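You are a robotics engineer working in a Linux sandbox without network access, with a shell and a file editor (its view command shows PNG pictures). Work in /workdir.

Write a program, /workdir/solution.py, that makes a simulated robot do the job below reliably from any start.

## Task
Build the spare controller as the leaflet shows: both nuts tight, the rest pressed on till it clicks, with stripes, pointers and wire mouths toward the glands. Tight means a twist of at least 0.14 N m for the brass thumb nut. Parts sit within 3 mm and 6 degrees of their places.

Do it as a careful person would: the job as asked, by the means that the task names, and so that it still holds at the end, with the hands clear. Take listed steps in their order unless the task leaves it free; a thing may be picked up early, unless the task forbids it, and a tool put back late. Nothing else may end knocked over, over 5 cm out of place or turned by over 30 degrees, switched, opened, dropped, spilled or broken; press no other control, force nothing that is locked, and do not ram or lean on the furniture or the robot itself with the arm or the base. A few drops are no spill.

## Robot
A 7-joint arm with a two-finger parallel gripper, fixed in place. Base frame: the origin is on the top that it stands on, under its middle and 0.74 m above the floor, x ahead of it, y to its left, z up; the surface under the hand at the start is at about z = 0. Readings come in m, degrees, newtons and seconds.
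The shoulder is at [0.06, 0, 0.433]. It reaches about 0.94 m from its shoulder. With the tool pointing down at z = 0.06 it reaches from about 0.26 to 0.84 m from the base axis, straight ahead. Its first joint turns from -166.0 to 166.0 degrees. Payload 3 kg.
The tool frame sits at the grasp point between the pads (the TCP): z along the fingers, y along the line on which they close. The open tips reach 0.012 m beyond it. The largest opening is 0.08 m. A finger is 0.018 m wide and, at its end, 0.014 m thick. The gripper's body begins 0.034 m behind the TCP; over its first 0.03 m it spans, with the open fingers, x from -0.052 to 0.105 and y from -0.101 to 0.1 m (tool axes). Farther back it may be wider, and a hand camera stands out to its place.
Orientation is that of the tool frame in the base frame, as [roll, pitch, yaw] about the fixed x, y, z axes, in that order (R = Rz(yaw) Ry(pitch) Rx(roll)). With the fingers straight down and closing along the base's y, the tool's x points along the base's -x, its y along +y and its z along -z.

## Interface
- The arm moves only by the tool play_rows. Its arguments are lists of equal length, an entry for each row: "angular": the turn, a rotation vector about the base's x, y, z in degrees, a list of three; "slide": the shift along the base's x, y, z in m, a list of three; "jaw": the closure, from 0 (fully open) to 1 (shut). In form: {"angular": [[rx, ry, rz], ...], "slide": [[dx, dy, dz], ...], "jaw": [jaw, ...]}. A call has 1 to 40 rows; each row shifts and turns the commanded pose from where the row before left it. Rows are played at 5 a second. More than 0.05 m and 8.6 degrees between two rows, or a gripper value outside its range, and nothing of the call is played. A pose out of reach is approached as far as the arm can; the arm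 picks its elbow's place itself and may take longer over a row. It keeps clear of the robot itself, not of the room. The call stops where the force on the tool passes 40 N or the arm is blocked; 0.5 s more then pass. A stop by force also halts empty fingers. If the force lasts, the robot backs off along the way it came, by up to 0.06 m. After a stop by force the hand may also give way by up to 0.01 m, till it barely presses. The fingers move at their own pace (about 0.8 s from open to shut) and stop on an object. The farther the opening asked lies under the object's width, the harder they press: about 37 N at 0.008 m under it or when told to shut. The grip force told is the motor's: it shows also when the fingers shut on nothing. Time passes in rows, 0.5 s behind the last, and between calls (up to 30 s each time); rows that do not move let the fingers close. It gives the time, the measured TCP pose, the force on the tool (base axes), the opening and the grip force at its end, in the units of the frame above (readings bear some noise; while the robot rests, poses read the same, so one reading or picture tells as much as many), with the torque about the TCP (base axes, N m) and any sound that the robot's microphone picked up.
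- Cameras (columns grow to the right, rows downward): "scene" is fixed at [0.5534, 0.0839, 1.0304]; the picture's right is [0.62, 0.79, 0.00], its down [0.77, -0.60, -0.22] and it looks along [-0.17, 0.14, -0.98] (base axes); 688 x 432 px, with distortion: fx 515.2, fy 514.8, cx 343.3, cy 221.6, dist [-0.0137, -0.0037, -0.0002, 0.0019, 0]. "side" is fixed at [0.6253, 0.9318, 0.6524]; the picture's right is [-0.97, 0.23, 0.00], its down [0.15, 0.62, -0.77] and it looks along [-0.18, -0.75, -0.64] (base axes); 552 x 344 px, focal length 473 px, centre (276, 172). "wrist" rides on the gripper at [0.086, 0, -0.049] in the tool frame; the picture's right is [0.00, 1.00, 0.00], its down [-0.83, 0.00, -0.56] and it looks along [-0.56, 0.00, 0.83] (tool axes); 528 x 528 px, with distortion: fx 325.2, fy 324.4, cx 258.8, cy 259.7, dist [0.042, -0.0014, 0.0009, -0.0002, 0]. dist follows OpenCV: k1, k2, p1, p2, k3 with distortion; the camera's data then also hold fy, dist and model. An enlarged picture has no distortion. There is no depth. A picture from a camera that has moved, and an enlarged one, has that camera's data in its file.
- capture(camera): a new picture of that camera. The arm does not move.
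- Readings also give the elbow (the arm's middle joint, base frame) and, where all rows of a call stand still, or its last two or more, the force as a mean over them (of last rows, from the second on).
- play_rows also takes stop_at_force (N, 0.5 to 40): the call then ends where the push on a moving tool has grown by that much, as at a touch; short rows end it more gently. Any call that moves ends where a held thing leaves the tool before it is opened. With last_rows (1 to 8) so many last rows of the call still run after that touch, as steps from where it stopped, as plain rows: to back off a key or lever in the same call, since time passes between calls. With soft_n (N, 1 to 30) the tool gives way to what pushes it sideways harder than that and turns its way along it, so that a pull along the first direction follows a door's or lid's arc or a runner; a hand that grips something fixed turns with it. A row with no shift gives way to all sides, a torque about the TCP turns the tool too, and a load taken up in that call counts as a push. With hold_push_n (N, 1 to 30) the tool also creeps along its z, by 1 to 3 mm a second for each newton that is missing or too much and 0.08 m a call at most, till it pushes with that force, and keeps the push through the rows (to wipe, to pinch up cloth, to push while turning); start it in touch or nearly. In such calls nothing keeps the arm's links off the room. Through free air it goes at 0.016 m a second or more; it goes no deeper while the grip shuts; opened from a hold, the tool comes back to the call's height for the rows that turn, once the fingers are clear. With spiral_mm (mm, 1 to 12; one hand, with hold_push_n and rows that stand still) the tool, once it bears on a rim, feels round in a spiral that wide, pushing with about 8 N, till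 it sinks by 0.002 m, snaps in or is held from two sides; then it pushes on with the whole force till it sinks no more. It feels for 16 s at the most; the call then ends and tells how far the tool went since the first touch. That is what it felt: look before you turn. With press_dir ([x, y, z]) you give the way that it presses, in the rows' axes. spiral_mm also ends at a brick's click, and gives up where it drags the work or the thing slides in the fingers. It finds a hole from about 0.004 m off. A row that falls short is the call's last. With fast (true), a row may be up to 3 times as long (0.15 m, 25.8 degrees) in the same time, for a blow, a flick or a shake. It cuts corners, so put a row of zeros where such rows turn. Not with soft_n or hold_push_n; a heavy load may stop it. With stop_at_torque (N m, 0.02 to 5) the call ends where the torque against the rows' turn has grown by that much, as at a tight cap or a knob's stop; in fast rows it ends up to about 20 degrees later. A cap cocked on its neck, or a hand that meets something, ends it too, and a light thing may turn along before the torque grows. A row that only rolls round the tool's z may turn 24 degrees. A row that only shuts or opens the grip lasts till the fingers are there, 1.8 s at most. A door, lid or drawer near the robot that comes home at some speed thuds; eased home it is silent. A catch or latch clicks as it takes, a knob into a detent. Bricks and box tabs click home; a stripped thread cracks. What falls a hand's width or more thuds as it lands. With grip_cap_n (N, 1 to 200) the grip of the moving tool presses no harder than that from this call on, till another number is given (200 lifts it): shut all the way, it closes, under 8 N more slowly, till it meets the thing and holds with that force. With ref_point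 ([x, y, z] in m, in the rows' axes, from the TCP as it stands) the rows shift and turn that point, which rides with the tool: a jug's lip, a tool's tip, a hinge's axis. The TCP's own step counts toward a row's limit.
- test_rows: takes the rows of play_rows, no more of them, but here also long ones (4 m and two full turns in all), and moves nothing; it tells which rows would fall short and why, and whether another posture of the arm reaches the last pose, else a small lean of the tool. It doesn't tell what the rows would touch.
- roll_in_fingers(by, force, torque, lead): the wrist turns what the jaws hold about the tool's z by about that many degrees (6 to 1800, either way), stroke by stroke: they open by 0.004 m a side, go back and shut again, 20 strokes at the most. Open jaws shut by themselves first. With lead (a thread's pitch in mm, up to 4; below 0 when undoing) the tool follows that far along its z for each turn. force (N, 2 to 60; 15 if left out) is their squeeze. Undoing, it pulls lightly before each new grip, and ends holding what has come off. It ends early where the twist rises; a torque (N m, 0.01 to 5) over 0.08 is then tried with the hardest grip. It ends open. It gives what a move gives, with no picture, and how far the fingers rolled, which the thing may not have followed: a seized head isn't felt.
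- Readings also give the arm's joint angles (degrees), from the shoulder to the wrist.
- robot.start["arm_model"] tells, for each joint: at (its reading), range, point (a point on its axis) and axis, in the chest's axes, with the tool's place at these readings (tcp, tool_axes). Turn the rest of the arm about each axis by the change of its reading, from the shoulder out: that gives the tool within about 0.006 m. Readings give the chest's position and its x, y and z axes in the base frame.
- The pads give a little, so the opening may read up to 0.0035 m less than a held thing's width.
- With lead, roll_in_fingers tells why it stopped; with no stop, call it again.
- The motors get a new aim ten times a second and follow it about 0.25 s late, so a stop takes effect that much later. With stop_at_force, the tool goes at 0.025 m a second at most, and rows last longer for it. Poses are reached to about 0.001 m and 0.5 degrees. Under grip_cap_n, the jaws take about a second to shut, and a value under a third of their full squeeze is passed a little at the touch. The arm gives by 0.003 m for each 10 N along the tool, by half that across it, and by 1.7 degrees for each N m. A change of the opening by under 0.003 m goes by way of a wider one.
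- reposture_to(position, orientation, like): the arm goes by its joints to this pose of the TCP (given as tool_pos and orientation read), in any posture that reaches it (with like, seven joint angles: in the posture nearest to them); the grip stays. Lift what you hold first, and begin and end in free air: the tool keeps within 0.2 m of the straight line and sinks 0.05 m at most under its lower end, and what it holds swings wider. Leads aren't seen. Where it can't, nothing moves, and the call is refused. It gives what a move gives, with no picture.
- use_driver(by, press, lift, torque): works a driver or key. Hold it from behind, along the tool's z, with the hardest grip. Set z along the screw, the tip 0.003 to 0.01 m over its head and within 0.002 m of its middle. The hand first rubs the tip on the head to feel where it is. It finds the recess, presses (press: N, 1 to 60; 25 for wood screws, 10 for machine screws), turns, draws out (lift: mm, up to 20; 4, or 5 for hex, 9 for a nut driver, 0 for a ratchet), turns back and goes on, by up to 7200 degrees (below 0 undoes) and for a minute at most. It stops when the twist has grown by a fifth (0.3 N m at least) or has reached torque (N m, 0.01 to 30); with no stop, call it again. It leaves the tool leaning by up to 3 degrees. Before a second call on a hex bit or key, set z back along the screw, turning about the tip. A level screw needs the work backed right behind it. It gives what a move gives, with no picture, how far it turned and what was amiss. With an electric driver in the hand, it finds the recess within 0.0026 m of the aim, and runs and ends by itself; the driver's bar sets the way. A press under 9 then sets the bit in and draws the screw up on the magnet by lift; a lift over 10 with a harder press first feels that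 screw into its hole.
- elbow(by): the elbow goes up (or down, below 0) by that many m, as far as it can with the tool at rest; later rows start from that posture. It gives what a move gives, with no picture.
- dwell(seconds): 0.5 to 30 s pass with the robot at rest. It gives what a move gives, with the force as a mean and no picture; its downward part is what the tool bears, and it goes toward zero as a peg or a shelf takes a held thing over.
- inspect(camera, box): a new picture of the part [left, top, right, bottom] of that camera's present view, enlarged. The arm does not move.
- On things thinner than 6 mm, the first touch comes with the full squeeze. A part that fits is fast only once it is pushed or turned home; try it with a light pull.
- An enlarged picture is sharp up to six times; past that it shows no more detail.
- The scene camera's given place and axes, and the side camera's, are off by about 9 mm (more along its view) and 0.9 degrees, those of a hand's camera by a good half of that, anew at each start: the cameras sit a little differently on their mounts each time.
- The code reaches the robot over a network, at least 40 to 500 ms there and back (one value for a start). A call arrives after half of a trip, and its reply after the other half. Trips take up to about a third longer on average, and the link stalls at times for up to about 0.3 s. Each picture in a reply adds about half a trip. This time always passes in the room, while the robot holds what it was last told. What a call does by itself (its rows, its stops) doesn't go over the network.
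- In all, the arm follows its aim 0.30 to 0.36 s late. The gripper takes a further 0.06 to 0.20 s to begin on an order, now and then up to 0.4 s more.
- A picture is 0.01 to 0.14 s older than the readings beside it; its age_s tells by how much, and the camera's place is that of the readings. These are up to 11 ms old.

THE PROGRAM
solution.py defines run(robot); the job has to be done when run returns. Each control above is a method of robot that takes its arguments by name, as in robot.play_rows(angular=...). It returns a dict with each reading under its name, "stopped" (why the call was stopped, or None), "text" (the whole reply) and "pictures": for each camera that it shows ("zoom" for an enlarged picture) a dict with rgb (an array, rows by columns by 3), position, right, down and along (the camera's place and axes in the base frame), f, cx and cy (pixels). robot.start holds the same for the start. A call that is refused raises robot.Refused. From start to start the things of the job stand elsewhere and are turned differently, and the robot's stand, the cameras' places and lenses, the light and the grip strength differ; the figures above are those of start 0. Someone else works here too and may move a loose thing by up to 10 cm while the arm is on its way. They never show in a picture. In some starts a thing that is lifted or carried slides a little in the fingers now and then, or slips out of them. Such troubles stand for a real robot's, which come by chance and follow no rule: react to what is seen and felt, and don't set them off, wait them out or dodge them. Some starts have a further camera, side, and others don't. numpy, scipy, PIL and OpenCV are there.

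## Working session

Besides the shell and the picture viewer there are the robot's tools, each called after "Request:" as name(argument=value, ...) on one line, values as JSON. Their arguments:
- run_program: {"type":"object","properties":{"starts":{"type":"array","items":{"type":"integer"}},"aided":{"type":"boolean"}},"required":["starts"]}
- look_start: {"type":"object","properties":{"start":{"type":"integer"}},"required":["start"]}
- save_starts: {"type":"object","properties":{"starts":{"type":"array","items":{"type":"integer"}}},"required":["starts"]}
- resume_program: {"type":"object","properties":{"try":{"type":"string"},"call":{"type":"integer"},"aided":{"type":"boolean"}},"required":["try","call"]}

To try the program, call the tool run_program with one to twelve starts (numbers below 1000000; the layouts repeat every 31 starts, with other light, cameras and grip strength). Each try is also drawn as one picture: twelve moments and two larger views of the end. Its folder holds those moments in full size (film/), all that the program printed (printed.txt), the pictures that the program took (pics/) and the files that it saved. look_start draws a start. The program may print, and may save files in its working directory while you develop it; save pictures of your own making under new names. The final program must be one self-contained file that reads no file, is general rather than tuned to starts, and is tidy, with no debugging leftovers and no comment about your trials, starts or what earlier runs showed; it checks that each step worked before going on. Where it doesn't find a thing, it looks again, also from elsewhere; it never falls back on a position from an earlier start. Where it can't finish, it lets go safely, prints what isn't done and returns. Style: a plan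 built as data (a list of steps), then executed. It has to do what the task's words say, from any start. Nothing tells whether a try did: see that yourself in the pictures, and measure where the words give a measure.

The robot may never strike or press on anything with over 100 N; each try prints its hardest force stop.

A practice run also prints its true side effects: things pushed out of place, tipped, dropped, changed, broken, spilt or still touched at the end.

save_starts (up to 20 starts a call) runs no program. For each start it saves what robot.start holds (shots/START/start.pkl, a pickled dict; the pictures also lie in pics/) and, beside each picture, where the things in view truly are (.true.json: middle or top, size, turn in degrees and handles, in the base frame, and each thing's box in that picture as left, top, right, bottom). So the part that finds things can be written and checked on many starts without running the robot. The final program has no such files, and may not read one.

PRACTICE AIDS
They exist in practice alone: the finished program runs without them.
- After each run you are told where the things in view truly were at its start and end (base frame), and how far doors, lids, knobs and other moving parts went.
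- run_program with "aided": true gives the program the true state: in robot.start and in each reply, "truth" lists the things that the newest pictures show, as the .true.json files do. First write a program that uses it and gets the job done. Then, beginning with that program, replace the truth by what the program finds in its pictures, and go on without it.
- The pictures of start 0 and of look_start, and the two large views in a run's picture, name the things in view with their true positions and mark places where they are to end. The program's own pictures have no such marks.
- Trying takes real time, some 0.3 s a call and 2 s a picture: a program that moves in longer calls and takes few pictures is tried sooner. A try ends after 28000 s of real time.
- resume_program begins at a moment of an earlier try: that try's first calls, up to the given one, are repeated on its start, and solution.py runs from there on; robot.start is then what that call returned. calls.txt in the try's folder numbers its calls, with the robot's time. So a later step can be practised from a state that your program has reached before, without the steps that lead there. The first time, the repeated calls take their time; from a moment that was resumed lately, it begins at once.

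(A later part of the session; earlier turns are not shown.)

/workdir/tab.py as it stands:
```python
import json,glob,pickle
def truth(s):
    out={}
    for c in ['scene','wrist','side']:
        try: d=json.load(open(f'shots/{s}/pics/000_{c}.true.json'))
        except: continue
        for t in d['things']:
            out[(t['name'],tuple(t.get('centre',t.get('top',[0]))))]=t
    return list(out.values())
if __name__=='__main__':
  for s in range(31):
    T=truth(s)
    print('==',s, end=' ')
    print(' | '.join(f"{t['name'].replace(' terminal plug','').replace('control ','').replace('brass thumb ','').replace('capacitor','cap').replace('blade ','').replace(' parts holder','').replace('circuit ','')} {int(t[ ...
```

```bash
cd /workdir; python3 tab.py | tail -15; python3 -c "
import pickle,cv2,numpy as np
ims=[]
for s in range(12,31):
    d=pickle.load(open(f'shots/{s}/start.pkl','rb'))
    print(s,d['tool_pos'],d['joint angles'],list(d['pictures']), d['pictures']['wrist']['f'])
    im=d['pictures']['scene']['rgb'][:,:,::-1].copy()
    im=cv2.resize(im,(688,432))
    cv2.putText(im,str(s),(5,25),0,1,(0,0,255),2)
    ims.append(im)
ims+=[ims[0]*0]*2
cv2.imwrite('pics/m1.png',np.vstack([np.hstack(ims[i:i+3]) for i in range(0,9,3)]))
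cv2.imwrite('pics/m2.png',np.vstack([np.hstack(ims[i:i+3]) for i in range(9,21,3)]))
"
```

```text
== 16 board 111,-225,13 y-122 t0 | cap 39,-468,11 y141 t90 | cap 87,-621,11 y-97 t90 | relay 87,-426,9 y-92 t90 | fuse 43,-417,4 y179 t89 | two-way 285,-408,20 y6 t0 | three-way 215,-493,12 y121 t0 | four-way 334,-431,12 y-56 t0 | knob 266,-224,9 y77 t0 | knob 325,-246,9 y138 t0 | nut 157,-413,10 y-16 t0 | nut 250,-89,10 y-15 t0 | long 215,-620,7 y-90 t0 | short 300,-600,7 y-90 t0
== 17 board 125,358,13 y15 t0 | cap 531,214,11 y114 t90 | cap 675,228,11 y126 t90 | relay 625,367,12 y177 t64 | fuse 618,260,4 y-113 t89 | two-way 483,178,12 y-76 t0 | three-way 470,357,20 y-137 t0 | four-way 752,232,12 y137 t0 | knob 452,446,9 y33 t0 | knob 383,193,9 y-126 t0 | nut 377,438,10 y-136 t0 | nut 464,128,10 y-180 t0 | leaflet 482,589,133 y0 t0
== 18 board 194,297,13 y-75 t0 | cap 366,234,11 y172 t90 | cap 569,389,11 y122 t90 | relay 651,175,9 y58 t90 | fuse 371,394,4 y-179 t89 | two-way 533,69,12 y-26 t0 | three-way 736,136,12 y133 t0 | four-way 867,203,12 y168 t0 | knob 322,167,9 y-157 t0 | knob 314,283,9 y138 t0 | nut 588,146,10 y38 t0 | nut 482,132,10 y-90 t0
== 19 board 282,24,13 y115 t0 | cap 143,-508,11 y-32 t90 | cap 41,-629,11 y84 t90 | relay 332,-767,9 y164 t90 | fuse 114,-449,4 y-152 t89 | two-way 404,-417,12 y31 t0 | three-way 126,-632,12 y121 t0 | four-way 460,-659,12 y-136 t0 | knob 165,-357,9 y-152 t0 | knob 298,-201,9 y-43 t0 | nut 364,-386,10 y-142 t0 | nut 359,-159,10 y-46 t0
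== 20 board 306,336,13 y19 t0 | cap 701,-311,11 y149 t90 | cap 581,8,11 y-165 t90 | relay 492,21,17 y120 t90 | fuse 247,27,4 y50 t89 | two-way 440,-200,12 y63 t0 | three-way 553,-215,12 y118 t0 | four-way 801,-121,12 y-18 t0 | knob 176,88,9 y173 t0 | knob 331,9,9 y156 t0 | nut 379,-230,10 y-79 t0 | nut 433,-120,10 y132 t0 | leaflet 641,198,133 y-44 t0 | short 672,-106,7 y-45 t0 | long 626,-180,7 y-45 t0
== 21 board 742,459,13 y-107 t0 | cap 376,65,11 y-121 t90 | cap 624,170,19 y155 t90 | relay 671,105,9 y60 t90 | fuse 447,14,6 y-136 t95 | two-way 575,-110,12 y-76 t0 | three-way 379,119,12 y-118 t0 | four-way 457,280,12 y22 t0 | knob 456,405,9 y83 t0 | knob 577,354,9 y149 t0 | nut 414,160,10 y-161 t0 | nut 367,178,10 y122 t0 | long 427,42,7 y-137 t0
== 22 board -7,339,13 y-23 t0 | cap 388,427,11 y-157 t90 | cap 252,285,29 y-106 t4 | relay 643,193,9 y79 t90 | fuse 332,347,12 y174 t89 | two-way 689,189,12 y18 t0 | three-way 481,351,9 y7 t99 | four-way 375,180,12 y99 t0 | knob 298,448,9 y-41 t0 | knob 177,436,9 y113 t0 | nut 366,129,10 y153 t0 | nut 348,59,10 y175 t0 | leaflet 210,585,133 y3 t0
== 23 board 97,401,13 y-133 t0 | cap 588,132,11 y-159 t90 | cap 599,225,11 y-29 t90 | relay 567,403,16 y-85 t13 | fuse 372,112,4 y-120 t89 | two-way 740,252,12 y-81 t0 | three-way 377,231,12 y103 t0 | four-way 635,112,12 y-169 t0 | knob 332,300,9 y138 t0 | knob 402,412,9 y75 t0 | nut 654,161,10 y-101 t0 | nut 663,248,10 y37 t0
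== 24 board 712,358,13 y176 t0 | cap 552,-29,11 y-83 t90 | cap 388,221,11 y-125 t90 | relay 636,76,9 y-167 t90 | fuse 325,168,4 y-49 t89 | two-way 322,29,12 y89 t0 | three-way 551,183,20 y12 t0 | four-way 322,-142,12 y61 t0 | knob 726,155,9 y-75 t0 | knob 561,312,9 y-94 t0 | nut 490,365,10 y-86 t0 | nut 450,304,10 y-122 t0 | short 424,-71,7 y-135 t0 | long 350,-25,7 y-135 t0 | leaflet 718,-46,133 y-137 t0 | pump casing 237,-286,65 y-135 t0
== 25 board 732,386,13 y138 t0 | cap 631,176,11 y-80 t90 | cap 217,-19,11 y4 t90 | relay 545,53,9 y-48 t90 | fuse 457,326,4 y-178 t89 | two-way 393,225,12 y-97 t0 | three-way 378,332,12 y49 t0 | four-way 571,98,12 y-129 t0 | knob 559,466,9 y-124 t0 | knob 438,254,9 y-147 t0 | nut 616,118,10 y-165 t0 | nut 604,389,10 y-27 t0
== 26 board 51,384,13 y83 t0 | cap 499,380,11 y-150 t90 | cap 788,236,11 y155 t90 | relay 433,33,9 y177 t90 | fuse 236,254,6 y98 t70 | two-way 680,418,12 y-29 t0 | three-way 331,85,12 y-49 t0 | four-way 516,158,16 y101 t19 | knob 495,329,9 y-90 t0 | knob 443,395,9 y-13 t0 | nut 394,387,10 y54 t0 | nut 175,354,10 y-75 t0 | long 614,159,7 y20 t0 | short 600,350,7 y0 t0
== 27 board 244,266,13 y-22 t0 | cap 749,-73,11 y-43 t90 | cap 397,-70,11 y45 t90 | relay 451,2,24 y-159 t11 | fuse 625,-200,21 y-172 t0 | two-way 740,-185,12 y133 t0 | three-way 529,-290,12 y83 t0 | four-way 738,68,12 y-29 t0 | knob 255,95,9 y-71 t0 | knob 520,109,9 y-58 t0 | nut 227,-69,10 y-158 t0 | nut 464,-130,10 y98 t0 | long 598,-182,7 y-45 t0 | short 636,-71,7 y-45 t0
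== 28 board 242,192,13 y-180 t0 | cap 799,163,11 y69 t90 | cap 492,282,19 y-153 t90 | relay 648,175,9 y78 t90 | fuse 475,324,12 y23 t89 | two-way 558,144,12 y-45 t0 | three-way 607,88,12 y-58 t0 | four-way 486,147,12 y-103 t0 | knob 572,384,9 y-142 t0 | knob 285,411,9 y-57 t0 | nut 553,96,10 y119 t0 | nut 446,102,10 y87 t0
== 29 board 681,391,13 y-132 t0 | cap 279,141,11 y-21 t90 | cap 425,298,11 y29 t90 | relay 320,215,9 y35 t90 | fuse 454,69,9 y4 t97 | two-way 247,-121,12 y95 t0 | three-way 320,-238,12 y5 t0 | four-way 186,88,12 y-109 t0 | knob 464,405,9 y-47 t0 | knob 769,265,9 y-150 t0 | nut 466,208,10 y-10 t0 | nut 507,339,10 y-161 t0
== 30 board 341,90,13 y100 t0 | cap 564,65,11 y62 t90 | cap 675,166,11 y27 t90 | relay 425,305,17 y35 t90 | fuse 600,284,10 y2 t87 | two-way 435,207,12 y-114 t0 | three-way 478,400,12 y-73 t0 | four-way 619,414,12 y-56 t0 | knob 159,174,9 y-98 t0 | knob 231,336,9 y86 t0 | nut 508,195,10 y128 t0 | nut 575,163,10 y147 t0 | leaflet 379,546,133 y0 t0
12 [0.3901, 0.3348, 0.2932] [44.5, -0.6, 0.9, 142.3, 0.0, 38.4, 45.5] ['scene', 'wrist', 'side'] 325.2
13 [0.4862, 0.2774, 0.315] [33.0, 2.7, 0.1, 134.0, 0.0, 43.3, 33.1] ['scene', 'wrist', 'side'] 325.2
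14 [0.4484, -0.2986, 0.2643] [-36.7, 5.8, -0.8, 139.2, 0.1, 35.0, -37.6] ['scene', 'wrist', 'side'] 325.2
15 [0.4395, -0.2789, 0.2892] [-35.3, 0.0, -1.0, 142.2, 0.0, 37.8, -36.3] ['scene', 'wrist', 'side'] 325.2
16 [-0.0211, -0.5021, 0.273] [-98.8, 7.4, -0.4, 135.4, 0.1, 37.2, -99.2] ['scene', 'wrist', 'side'] 325.2
17 [0.3633, 0.2942, 0.2964] [42.6, -8.4, 1.6, 150.9, 0.4, 37.5, 43.9] ['scene', 'wrist', 'side'] 325.2
18 [0.4838, 0.0357, 0.2831] [2.1, -6.2, 2.8, 150.9, 0.5, 35.3, 4.5] ['scene', 'wrist', 'side'] 325.2
19 [-0.0538, -0.5122, 0.3298] [-102.3, 3.6, -0.2, 130.2, 0.0, 46.1, -102.5] ['scene', 'wrist', 'side'] 325.2
20 [0.5005, 0.0192, 0.3446] [0.9, -11.2, 1.6, 145.2, 0.4, 46.0, 2.2] ['scene', 'wrist', 'side'] 325.2
21 [0.3546, 0.3311, 0.2852] [46.0, -3.7, 2.4, 147.5, 0.3, 36.1, 48.2] ['scene', 'wrist', 'side'] 325.2
22 [-0.0119, 0.5476, 0.3465] [111.4, 6.6, -14.1, 123.6, 2.1, 49.9, 96.0] ['scene', 'wrist', 'side'] 325.2
23 [0.0851, 0.4454, 0.287] [71.6, -3.6, 15.3, 147.0, 1.6, 36.5, 85.7] ['scene', 'wrist', 'side'] 325.2
24 [0.4844, -0.0305, 0.2561] [38.8, -2.9, -43.5, 151.5, -3.9, 30.7, -1.3] ['scene', 'wrist', 'side'] 325.2
25 [0.2703, 0.4028, 0.2727] [62.4, -0.3, 0.0, 145.8, 0.0, 34.5, 62.4] ['scene', 'wrist', 'side'] 325.2
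26 [0.495, 0.1496, 0.3379] [16.2, -7.3, 2.8, 142.1, 0.5, 45.2, 18.7] ['scene', 'wrist', 'side'] 325.2
27 [0.4356, -0.1865, 0.3061] [-26.3, -10.3, -0.2, 151.1, 0.0, 39.2, -26.4] ['scene', 'wrist', 'side'] 325.2
28 [0.4645, -0.0641, 0.2946] [9.2, -10.8, -18.9, 153.2, -5.8, 37.2, -4.8] ['scene', 'wrist', 'side'] 325.2
29 [0.3012, 0.4513, 0.3141] [61.8, 3.2, 0.1, 133.5, 0.0, 43.3, 61.9] ['scene', 'wrist', 'side'] 325.2
30 [0.3042, 0.378, 0.349] [55.5, -10.2, 1.6, 143.3, 0.4, 46.8, 56.9] ['scene', 'wrist', 'side'] 325.2
```

View /workdir/pics/m1.png

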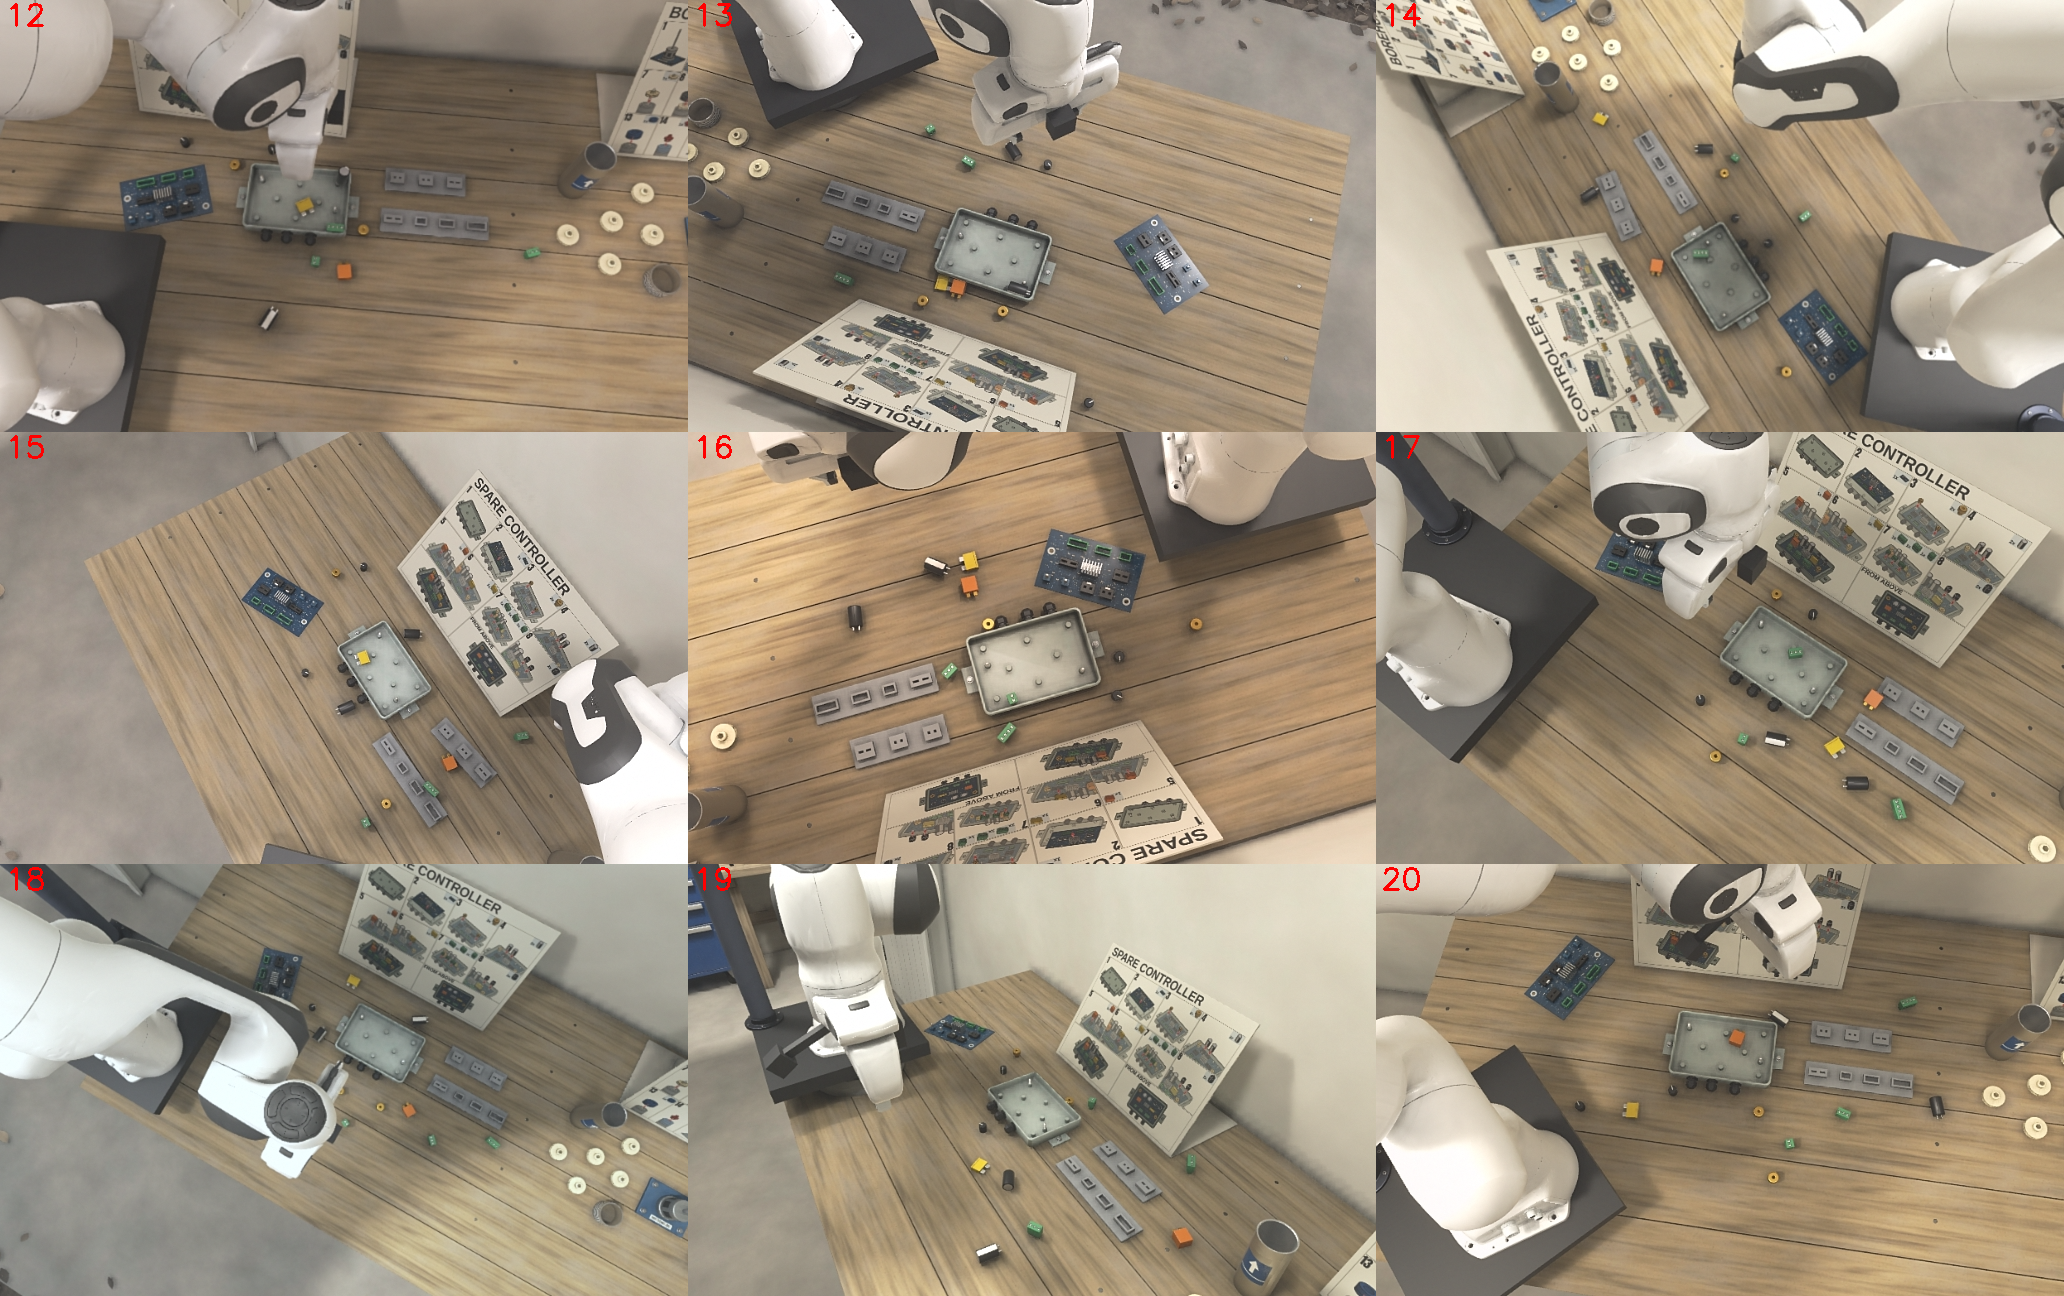

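View /workdir/pics/m2.png

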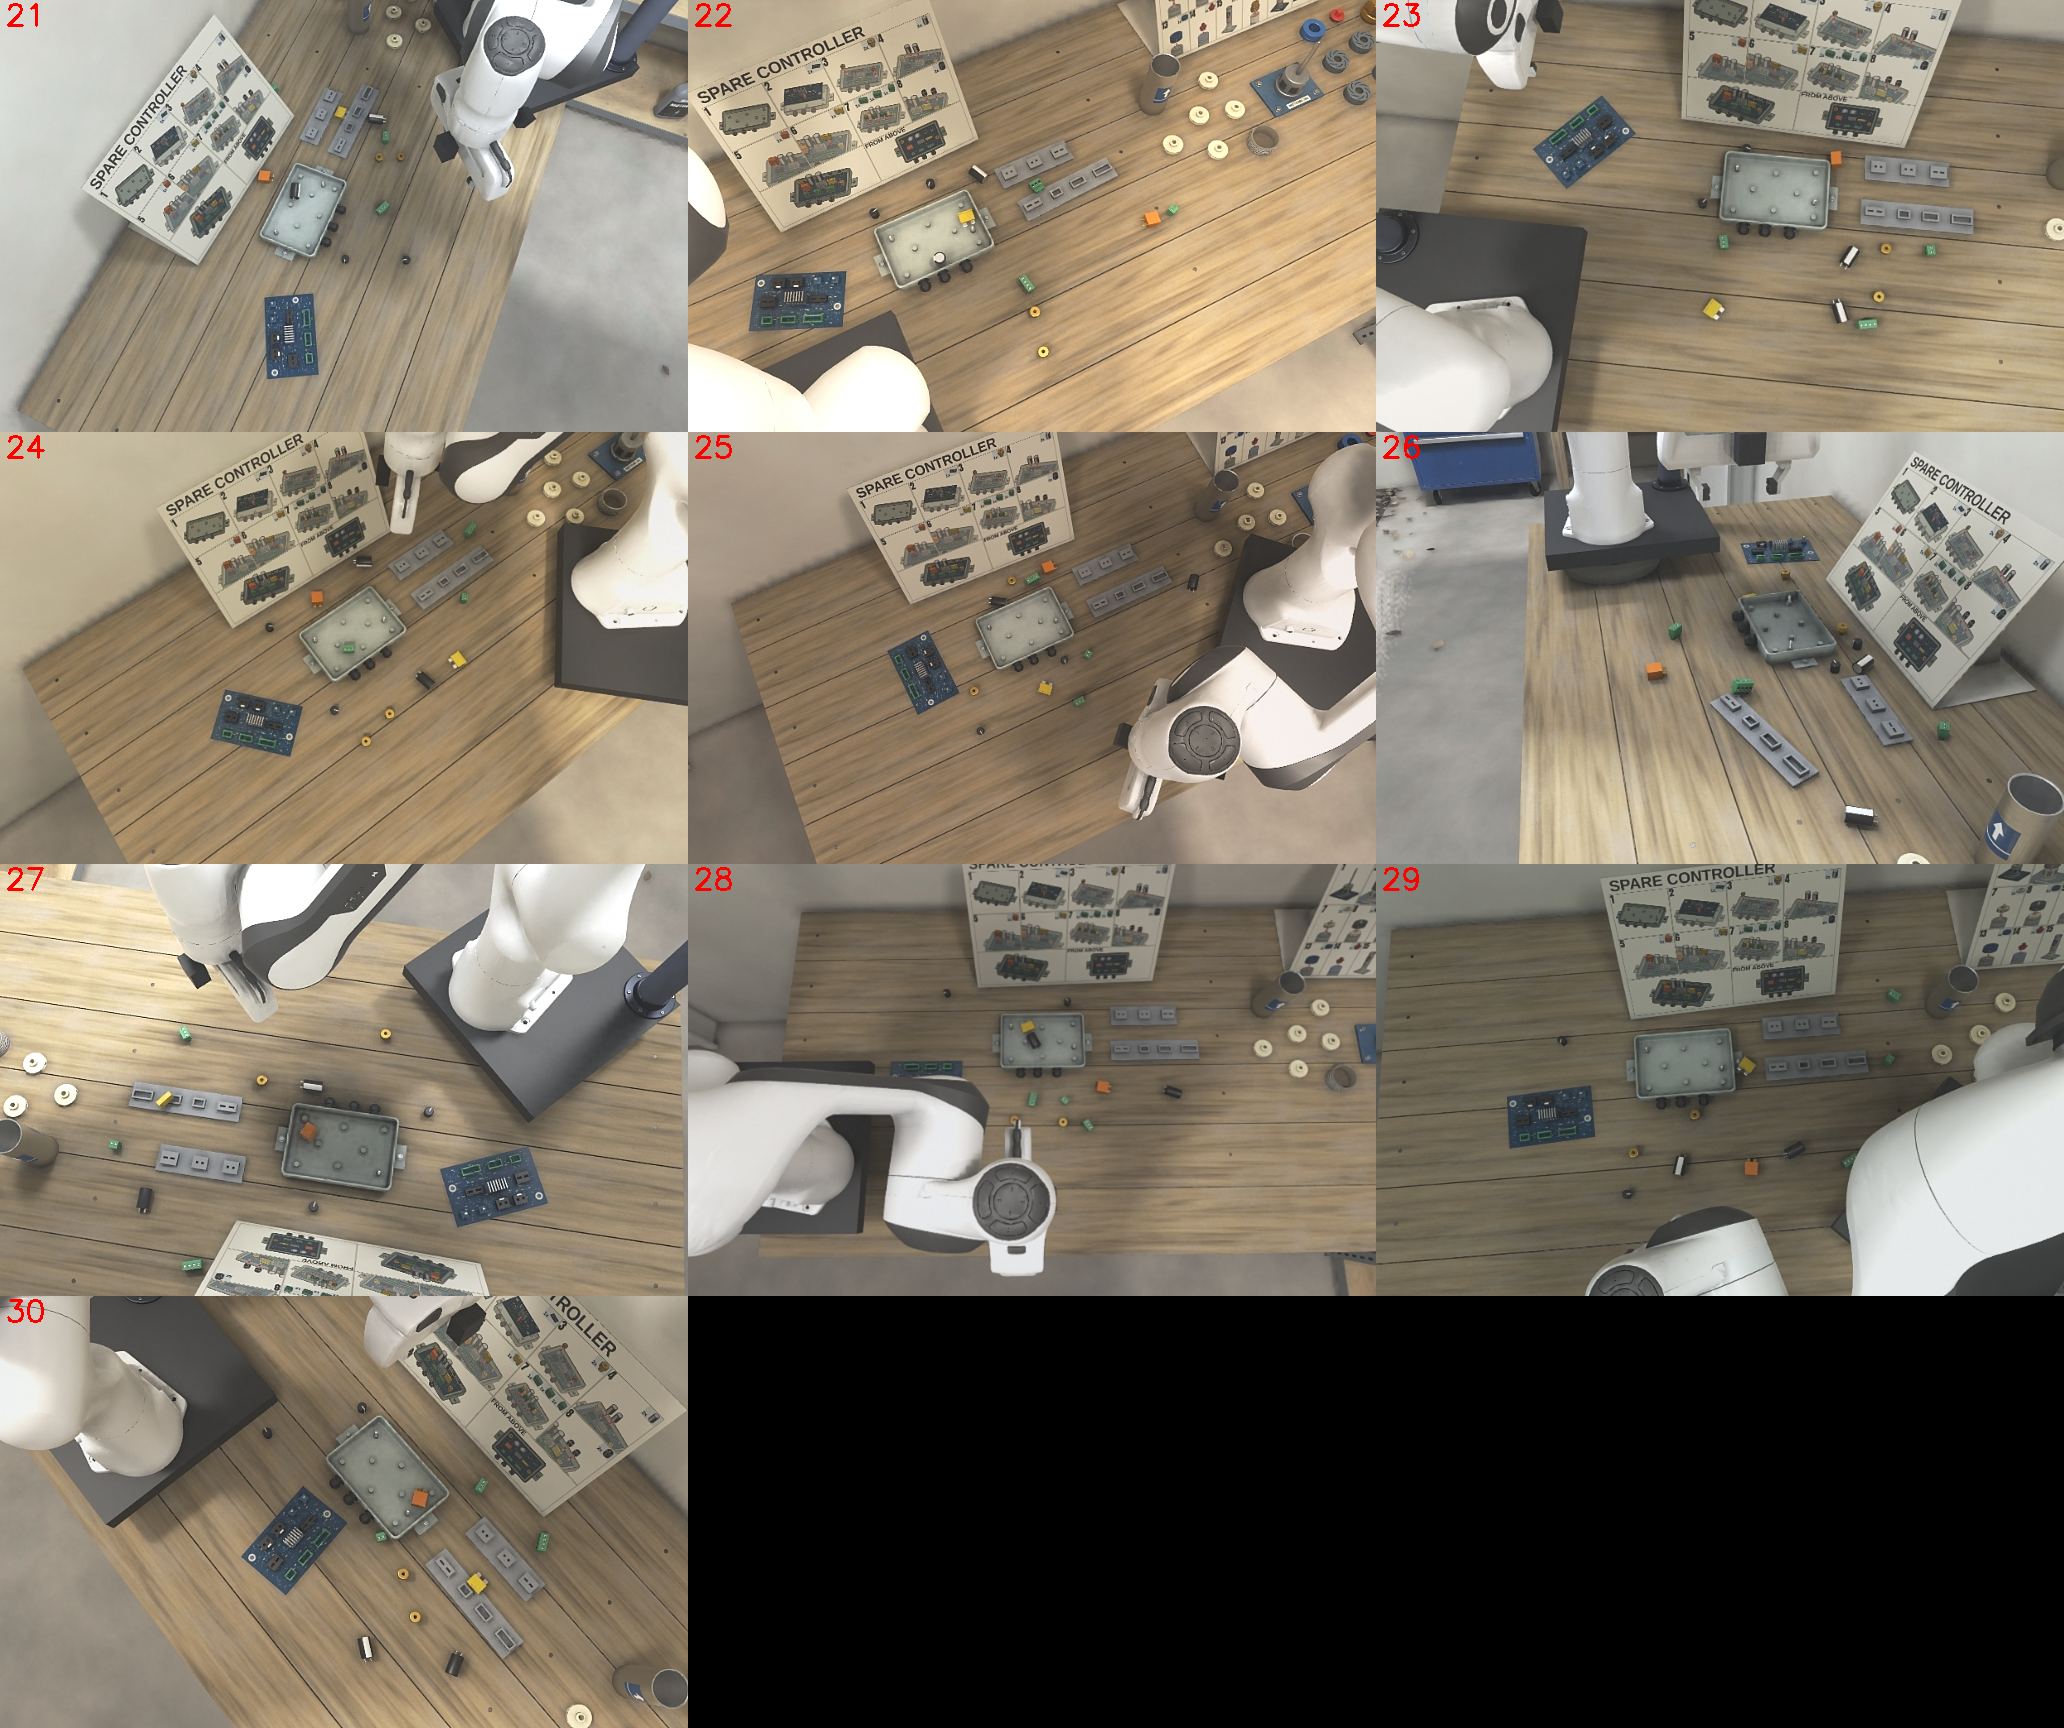

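```bash
cd /workdir; cat > solution.py <<'E'
import numpy as np, cv2, json
def run(robot):
    print({k:v for k,v in robot.start.items() if k not in ('pictures','text','arm_model')})
    for i,b in enumerate([[165,5,425,195],[170,45,300,130],[290,15,420,110],[180,95,310,195],[300,75,425,175]]):
        r=robot.inspect(camera='scene',box=b)
        p=r['pictures']['zoom']
        print(p['rgb'].shape,{k:v for k,v in p.items() if k!='rgb'}, r['text'])
E
```

```text
(no output)
```

Request:
run_program(starts=[11], aided=true)

```text
start 11: the program ran to its end; ended at 2 s after 5 calls; force stops 0; side effects: none; picture: runs/003_start11/film.png
truly, at the start (base frame, m): circuit board middle [0.067, 0.293, 0.013], turned 30.0 degrees; capacitor middle [0.203, 0.402, 0.011], turned -178.0 degrees; capacitor middle [0.654, 0.51, 0.011], turned -170.0 degrees; relay middle [0.688, 0.458, 0.009], turned -139.0 degrees; blade fuse middle [0.556, 0.337, 0.008], turned 95.0 degrees; two-way terminal plug middle [0.252, 0.311, 0.02], turned 160.0 degrees; three-way terminal plug middle [0.264, 0.351, 0.02], turned 179.0 degrees; four-way terminal plug middle [0.583, 0.454, 0.012], turned -162.0 degrees; control knob middle [0.336, 0.221, 0.009], turned -176.0 degrees; control knob middle [0.019, 0.474, 0.009], turned 117.0 degrees; brass thumb nut middle [-0.003, 0.518, 0.01], turned -177.0 degrees; brass thumb nut middle [0.475, 0.073, 0.01], turned 67.0 degrees; leaflet middle [0.315, 0.584, 0.133], turned -2.0 degrees
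truly, at the end (base frame, m): circuit board middle [0.067, 0.293, 0.013], turned 30.0 degrees; capacitor middle [0.203, 0.402, 0.011], turned -178.0 degrees; capacitor middle [0.654, 0.51, 0.011], turned -170.0 degrees; relay middle [0.688, 0.458, 0.009], turned -139.0 degrees; blade fuse middle [0.556, 0.337, 0.008], turned 95.0 degrees; two-way terminal plug middle [0.252, 0.311, 0.02], turned 160.0 degrees; three-way terminal plug middle [0.264, 0.351, 0.02], turned 179.0 degrees; four-way terminal plug middle [0.583, 0.454, 0.012], turned -162.0 degrees; control knob middle [0.336, 0.221, 0.009], turned -176.0 degrees; control knob middle [0.019, 0.474, 0.009], turned 117.0 degrees; brass thumb nut middle [-0.003, 0.518, 0.01], turned -177.0 degrees; brass thumb nut middle [0.475, 0.073, 0.01], turned 67.0 degrees; leaflet middle [0.315, 0.584, 0.133], turned -2.0 degrees
ee-way terminal plug', 'centre': [0.264, 0.351, 0.02], 'size': [0.024, 0.014, 0.024], 'yaw': 179.0, 'tilt': 0, 'foot_top_z': [0.008, 0.033]}, {'name': 'four-way terminal plug', 'centre': [0.583, 0.454, 0.012], 'size': [0.031, 0.014, 0.024], 'yaw': -162.0, 'tilt': 0, 'foot_top_z': [0.0, 0.025]}, {'name': 'control knob', 'centre': [0.336, 0.221, 0.009], 'size': [0.016, 0.015, 0.017], 'yaw': -176.0, 'tilt': 0, 'foot_top_z': [0.0, 0.017]}, {'name': 'control knob', 'centre': [0.019, 0.474, 0.009], 'size': [0.016, 0.015, 0.017], 'yaw': 117.0, 'tilt': 0, 'foot_top_z': [0.0, 0.017]}, {'name': 'brass thumb nut', 'centre': [-0.003, 0.518, 0.01], 'size': [0.019, 0.019, 0.019], 'yaw': -177.0, 'tilt': 0, 'foot_top_z': [0.0, 0.019]}, {'name': 'brass thumb nut', 'centre': [0.475, 0.073, 0.01], 'size': [0.019, 0.019, 0.019], 'yaw': 67.0, 'tilt': 0, 'foot_top_z': [0.0, 0.019]}, {'name': 'leaflet', 'centre': [0.315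, 0.584, 0.133], 'size': [0.42, 0.193, 0.265], 'yaw': -2.0, 'tilt': 0, 'foot_top_z': [0.0, 0.265]}]}
(433, 688, 3) {'position': array([ 0.2506, -0.0391,  1.0039]), 'right': array([ 0.9747, -0.2233,  0.    ]), 'down': array([-0.2034, -0.8879, -0.4127]), 'along': array([ 0.0922,  0.4023, -0.9109]), 'f': 1326.7, 'cx': 454.7, 'cy': 493.5, 'age_s': 0.029} 2.27 times; it has an f, cx and cy of its own
(433, 688, 3) {'position': array([ 0.2506, -0.0391,  1.0039]), 'right': array([ 0.9747, -0.2233,  0.    ]), 'down': array([-0.2034, -0.8879, -0.4127]), 'along': array([ 0.0922,  0.4023, -0.9109]), 'f': 2959.3, 'cx': 893.7, 'cy': 896.9, 'age_s': 0.04} 5.06 times; it has an f, cx and cy of its own
(433, 688, 3) {'position': array([ 0.2506, -0.0391,  1.0039]), 'right': array([ 0.9747, -0.2233,  0.    ]), 'down': array([-0.2034, -0.8879, -0.4127]), 'along': array([ 0.0922,  0.4023, -0.9109]), 'f': 2655.6, 'cx': 291.3, 'cy': 940.1, 'age_s': 0.027} 4.54 times; it has an f, cx and cy of its own
(433, 688, 3) {'position': array([ 0.2506, -0.0391,  1.0039]), 'right': array([ 0.9747, -0.2233,  0.    ]), 'down': array([-0.2034, -0.8879, -0.4127]), 'along': array([ 0.0922,  0.4023, -0.9109]), 'f': 2523.9, 'cx': 769.2, 'cy': 548.0, 'age_s': 0.038} 4.31 times; it has an f, cx and cy of its own
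(433, 688, 3) {'position': array([ 0.2506, -0.0391,  1.0039]), 'right': array([ 0.9747, -0.2233,  0.    ]), 'down': array([-0.2034, -0.8879, -0.4127]), 'along': array([ 0.0922,  0.4023, -0.9109]), 'f': 2528.2, 'cx': 261.2, 'cy': 634.6, 'age_s': 0.025} 4.32 times; it has an f, cx and cy of its own
```

```bash
cd /workdir; ls -R runs/003_start11 | head -40; python3 -c "
import cv2,glob,numpy as np
f=sorted(glob.glob('runs/003_start11/pics/*zoom*.png'));print(f)
ims=[cv2.imread(x) for x in f]
cv2.imwrite('pics/a.png',np.vstack([np.hstack(ims[1:3]),np.hstack(ims[3:5])]))
"
```

```text
runs/003_start11:
calls.txt
film
film.png
pics
printed.txt
solution.py

runs/003_start11/film:
00_0s.png
01_0s.png
02_0s.png
03_0s.png
04_0s.png
05_0s.png
06_2s.png
07_2s.png
08_2s.png
09_2s.png
10_2s.png
11_2s.png

runs/003_start11/pics:
000_scene.json
000_scene.png
000_side.json
000_side.png
000_wrist.json
000_wrist.png
001_zoom.json
001_zoom.png
002_zoom.json
002_zoom.png
003_zoom.json
003_zoom.png
004_zoom.json
004_zoom.png
005_zoom.json
005_zoom.png
['runs/003_start11/pics/001_zoom.png', 'runs/003_start11/pics/002_zoom.png', 'runs/003_start11/pics/003_zoom.png', 'runs/003_start11/pics/004_zoom.png', 'runs/003_start11/pics/005_zoom.png']
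```

View /workdir/pics/a.png

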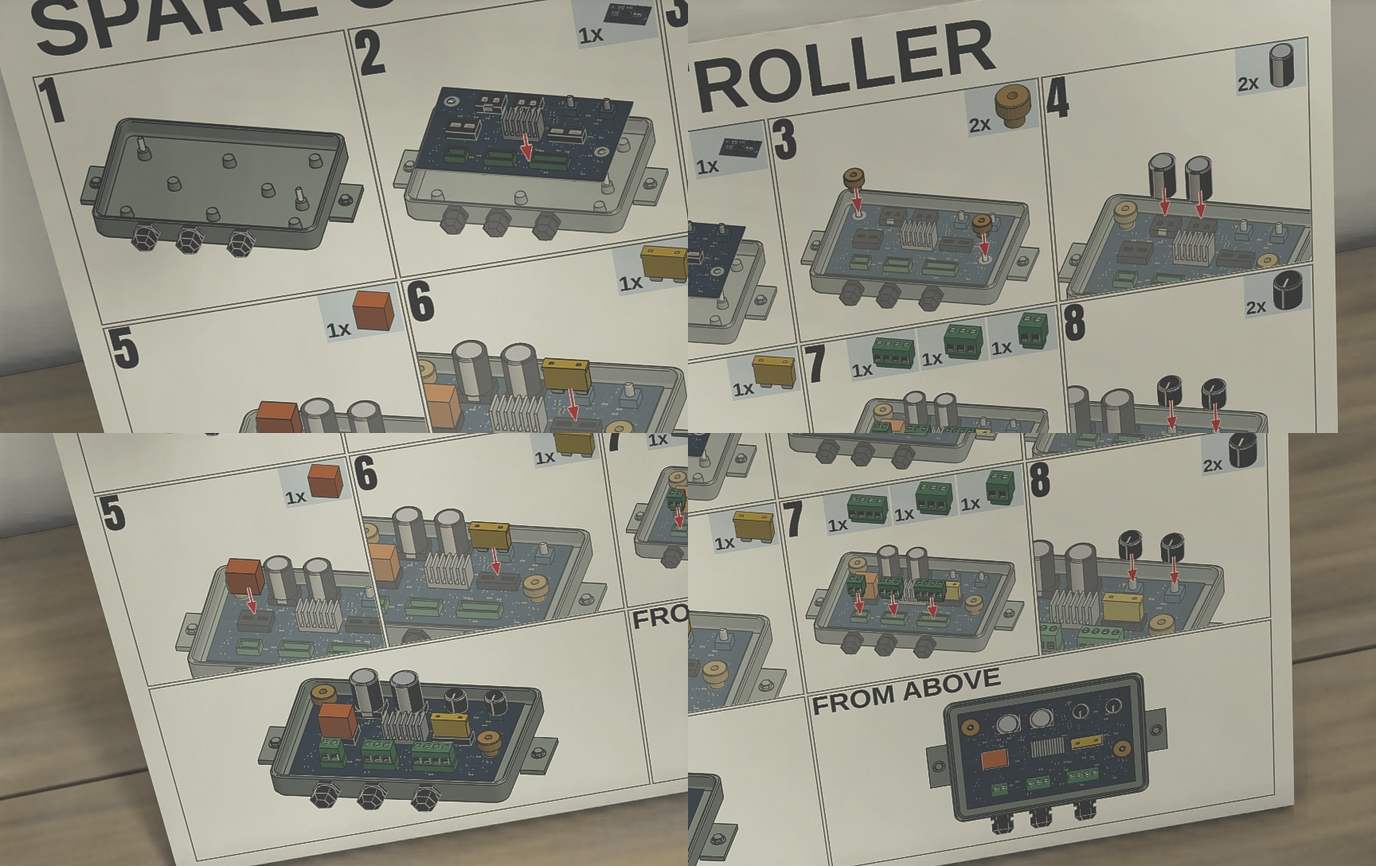

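```bash
cd /workdir; python3 -c "
import pickle,cv2,numpy as np
from scipy.spatial.transform import Rotation as Ro
np.set_printoptions(precision=4,suppress=True,linewidth=200)
for s in range(31):
    d=pickle.load(open(f'shots/{s}/start.pkl','rb'))
    R=Ro.from_euler('xyz',d['orientation'],degrees=True).as_matrix()
    p=d['pictures']['wrist']
    print(s,R.T@(p['position']-d['tool_pos']),R.T@p['right'],R.T@p['along'],p['f'],p['cx'],p['cy'],p['rgb'].shape[:2],p.get('dist'),d['chest position'], d['pictures']['scene']['rgb'].shape[:2])
"; cat runs/003_start11/calls.txt
```

```text
0 [ 0.0864 -0.0001 -0.0497] [-0.0004  1.      0.0009] [-0.5618 -0.0009  0.8272] 325.2 258.8 259.7 (528, 528) [ 0.042  -0.0014  0.0009 -0.0002  0.    ] [-0.0, -0.0002, 0.433] (432, 688)
1 [ 0.0857  0.0004 -0.0498] [ 0.0004  1.     -0.0002] [-0.5616  0.0005  0.8274] 325.2 258.8 259.7 (528, 528) [ 0.042  -0.0014  0.0009 -0.0002  0.    ] [-0.0001, 0.0001, 0.433] (432, 688)
2 [ 0.0856 -0.0004 -0.0497] [-0.0002  1.      0.0015] [-0.5604 -0.0014  0.8282] 325.2 258.8 259.7 (528, 528) [ 0.042  -0.0014  0.0009 -0.0002  0.    ] [0.0, -0.0001, 0.4329] (432, 688)
3 [ 0.0856  0.0003 -0.0495] [-0.003   1.      0.0009] [-0.5637 -0.0024  0.8259] 325.2 258.8 259.7 (528, 528) [ 0.042  -0.0014  0.0009 -0.0002  0.    ] [-0.0001, 0.0, 0.433] (432, 688)
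4 [ 0.0861  0.0007 -0.0497] [-0.0008  1.      0.0003] [-0.5632 -0.0008  0.8263] 325.2 258.8 259.7 (528, 528) [ 0.042  -0.0014  0.0009 -0.0002  0.    ] [0.0001, -0.0, 0.4329] (432, 688)
5 [ 0.086  -0.0004 -0.0495] [-0.0009  1.     -0.0013] [-0.5618  0.0005  0.8272] 325.2 258.8 259.7 (528, 528) [ 0.042  -0.0014  0.0009 -0.0002  0.    ] [0.0, -0.0001, 0.433] (432, 688)
6 [ 0.0862 -0.0004 -0.0494] [ 0.0029  1.     -0.0002] [-0.5624  0.0018  0.8268] 325.2 258.8 259.7 (528, 528) [ 0.042  -0.0014  0.0009 -0.0002  0.    ] [0.0001, 0.0001, 0.4331] (432, 688)
7 [ 0.0857  0.0001 -0.0494] [-0.0009  1.      0.0002] [-0.5623 -0.0007  0.8269] 325.2 258.8 259.7 (528, 528) [ 0.042  -0.0014  0.0009 -0.0002  0.    ] [-0.0001, 0.0001, 0.433] (432, 688)
8 [ 0.0865  0.0003 -0.0493] [-0.0005  1.     -0.0004] [-0.5619  0.      0.8272] 325.2 258.8 259.7 (528, 528) [ 0.042  -0.0014  0.0009 -0.0002  0.    ] [-0.0001, -0.0002, 0.4331] (432, 688)
9 [ 0.0865  0.0002 -0.0497] [-0.0013  1.     -0.0019] [-0.5623  0.0008  0.8269] 325.2 258.8 259.7 (528, 528) [ 0.042  -0.0014  0.0009 -0.0002  0.    ] [0.0, 0.0001, 0.4332] (432, 688)
10 [ 0.0866 -0.0005 -0.0493] [0.0008 1.     0.001 ] [-0.5616 -0.0004  0.8274] 325.2 258.8 259.7 (528, 528) [ 0.042  -0.0014  0.0009 -0.0002  0.    ] [-0.0001, -0.0, 0.4331] (432, 688)
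11 [ 0.0857  0.0005 -0.0492] [ 0.0004  1.     -0.0004] [-0.5619  0.0006  0.8272] 325.2 258.8 259.7 (528, 528) [ 0.042  -0.0014  0.0009 -0.0002  0.    ] [-0.0002, 0.0001, 0.4332] (432, 688)
12 [ 0.0862  0.0003 -0.0498] [0.0022 1.     0.0015] [-0.5631  0.0001  0.8264] 325.2 258.8 259.7 (528, 528) [ 0.042  -0.0014  0.0009 -0.0002  0.    ] [0.0001, 0.0001, 0.4329] (432, 688)
13 [ 0.0855  0.0003 -0.0497] [0.0008 1.     0.0006] [-0.5623 -0.0001  0.827 ] 325.2 258.8 259.7 (528, 528) [ 0.042  -0.0014  0.0009 -0.0002  0.    ] [0.0002, 0.0001, 0.433] (432, 688)
14 [ 0.0856 -0.0004 -0.0498] [-0.0006  1.      0.0011] [-0.5618 -0.0012  0.8272] 325.2 258.8 259.7 (528, 528) [ 0.042  -0.0014  0.0009 -0.0002  0.    ] [-0.0001, 0.0001, 0.4329] (432, 688)
15 [ 0.0858 -0.0008 -0.0495] [0.0003 1.     0.0005] [-0.562  -0.0002  0.8271] 325.2 258.8 259.7 (528, 528) [ 0.042  -0.0014  0.0009 -0.0002  0.    ] [0.0001, -0.0002, 0.4329] (432, 688)
16 [ 0.0864  0.0008 -0.0495] [-0.0003  1.     -0.0003] [-0.5632  0.0001  0.8264] 325.2 258.8 259.7 (528, 528) [ 0.042  -0.0014  0.0009 -0.0002  0.    ] [0.0001, -0.0001, 0.433] (432, 688)
17 [ 0.0854 -0.0005 -0.0495] [-0.0005  1.     -0.0004] [-0.5623  0.      0.8269] 325.2 258.8 259.7 (528, 528) [ 0.042  -0.0014  0.0009 -0.0002  0.    ] [-0.0, 0.0, 0.4329] (432, 688)
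18 [ 0.086   0.0006 -0.0497] [-0.0018  1.      0.0003] [-0.5629 -0.0012  0.8265] 325.2 258.8 259.7 (528, 528) [ 0.042  -0.0014  0.0009 -0.0002  0.    ] [-0.0, -0.0001, 0.433] (432, 688)
19 [ 0.0854 -0.     -0.0497] [0.0011 1.     0.0011] [-0.561  -0.0002  0.8278] 325.2 258.8 259.7 (528, 528) [ 0.042  -0.0014  0.0009 -0.0002  0.    ] [0.0002, -0.0001, 0.4328] (432, 688)
20 [ 0.086  -0.0004 -0.0494] [-0.0004  1.      0.0009] [-0.5612 -0.0009  0.8278] 325.2 258.8 259.7 (528, 528) [ 0.042  -0.0014  0.0009 -0.0002  0.    ] [-0.0, -0.0, 0.4328] (432, 688)
21 [ 0.0855 -0.0003 -0.0494] [-0.0006  1.     -0.0013] [-0.5625  0.0008  0.8268] 325.2 258.8 259.7 (528, 528) [ 0.042  -0.0014  0.0009 -0.0002  0.    ] [0.0002, 0.0001, 0.4329] (432, 688)
22 [ 0.0865  0.0001 -0.0498] [-0.0005  1.      0.002 ] [-0.5614 -0.0019  0.8275] 325.2 258.8 259.7 (528, 528) [ 0.042  -0.0014  0.0009 -0.0002  0.    ] [-0.0001, -0.0, 0.4329] (432, 688)
23 [ 0.0866 -0.0008 -0.0494] [-0.0018  1.      0.0006] [-0.5628 -0.0014  0.8267] 325.2 258.8 259.7 (528, 528) [ 0.042  -0.0014  0.0009 -0.0002  0.    ] [-0.0, 0.0002, 0.433] (432, 688)
24 [ 0.0866  0.     -0.0495] [0.0002 1.     0.001 ] [-0.5606 -0.0007  0.8281] 325.2 258.8 259.7 (528, 528) [ 0.042  -0.0014  0.0009 -0.0002  0.    ] [-0.0001, 0.0002, 0.433] (432, 688)
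25 [ 0.0855 -0.0003 -0.0498] [-0.0002  1.      0.0005] [-0.5624 -0.0005  0.8268] 325.2 258.8 259.7 (528, 528) [ 0.042  -0.0014  0.0009 -0.0002  0.    ] [0.0, -0.0001, 0.433] (432, 688)
26 [ 0.0851 -0.0001 -0.0498] [-0.0019  1.      0.0006] [-0.5627 -0.0017  0.8267] 325.2 258.8 259.7 (528, 528) [ 0.042  -0.0014  0.0009 -0.0002  0.    ] [0.0001, -0.0, 0.4331] (432, 688)
27 [ 0.0856  0.0005 -0.0497] [0.0018 1.     0.0004] [-0.5627  0.0007  0.8267] 325.2 258.8 259.7 (528, 528) [ 0.042  -0.0014  0.0009 -0.0002  0.    ] [0.0001, 0.0001, 0.433] (432, 688)
28 [ 0.0864 -0.0003 -0.0494] [-0.0004  1.      0.0012] [-0.5631 -0.0011  0.8264] 325.2 258.8 259.7 (528, 528) [ 0.042  -0.0014  0.0009 -0.0002  0.    ] [0.0001, -0.0, 0.433] (432, 688)
29 [ 0.0855 -0.0004 -0.0497] [0.0006 1.     0.0011] [-0.5629 -0.0005  0.8266] 325.2 258.8 259.7 (528, 528) [ 0.042  -0.0014  0.0009 -0.0002  0.    ] [-0.0001, 0.0001, 0.433] (432, 688)
30 [ 0.0865 -0.0002 -0.0493] [0.0005 1.     0.0014] [-0.5634 -0.0009  0.8261] 325.2 258.8 259.7 (528, 528) [ 0.042  -0.0014  0.0009 -0.0002  0.    ] [-0.0001, -0.0001, 0.4331] (432, 688)
1 0.1 s inspect
2 0.4 s inspect
3 0.8 s inspect
4 1.1 s inspect
5 1.4 s inspect
```

Request:
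look_start(start=50)

```text
t: 0.0
tool_pos: [0.2855, -0.3255, 0.3151]
orientation: [-180.0, 0.0, -180.0]
contact_force: [0.2, -0.1, 0.0]
ft_torque: [0.01, 0.02, 0.0]
gripper_width: 0.0797
grasp_force: 0.1
joint angles: [-55.1, -15.5, -0.3, 154.8, -0.1, 40.7, -55.2]
elbow: [0.0585, 0.0031, 0.7601]
chest position: [0.0, -0.0001, 0.4329]
chest axes: [[1.0, 0.0004, 0.0], [-0.0004, 1.0, 0.0], [0.0, 0.0, 1.0]]
pictures: runs/004_start50/pics/000_scene.png, runs/004_start50/pics/000_wrist.png, runs/004_start50/pics/000_side.png
```

View /workdir/runs/004_start50/pics/000_scene.png

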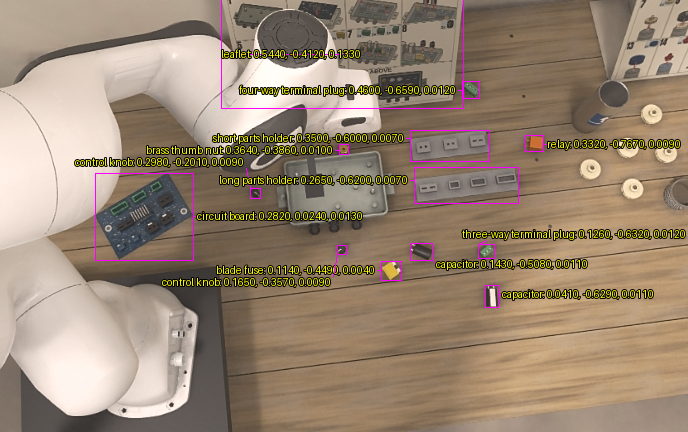

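```bash
cd /workdir; python3 -c "
import pickle,cv2,numpy as np
ims=[]
for s in [0,3,8,19,20,26]:
    d=pickle.load(open(f'shots/{s}/start.pkl','rb'))
    im=d['pictures']['wrist']['rgb'][:,:,::-1].copy()
    cv2.putText(im,str(s),(5,25),0,1,(0,0,255),2)
    ims.append(im)
cv2.imwrite('pics/m1.png',np.vstack([np.hstack(ims[i:i+3]) for i in range(0,6,3)]))
"; which gcc g++ cc clang; python3 -c "import torch" ; pip list 2>/dev/null | head -50; python3 -V; lscpu | grep -E "Model name|Flags" | cut -c1-900
```

```text
Python 3.13.15which: no gcc in (/usr/local/sbin:/usr/local/bin:/usr/sbin:/usr/bin:/sbin:/bin)
which: no g++ in (/usr/local/sbin:/usr/local/bin:/usr/sbin:/usr/bin:/sbin:/bin)
which: no cc in (/usr/local/sbin:/usr/local/bin:/usr/sbin:/usr/bin:/sbin:/bin)
which: no clang in (/usr/local/sbin:/usr/local/bin:/usr/sbin:/usr/bin:/sbin:/bin)
Traceback (most recent call last):
  File "<string>", line 1, in <module>
    import torch
ModuleNotFoundError: No module named 'torch'
bash: lscpu: command not found
```

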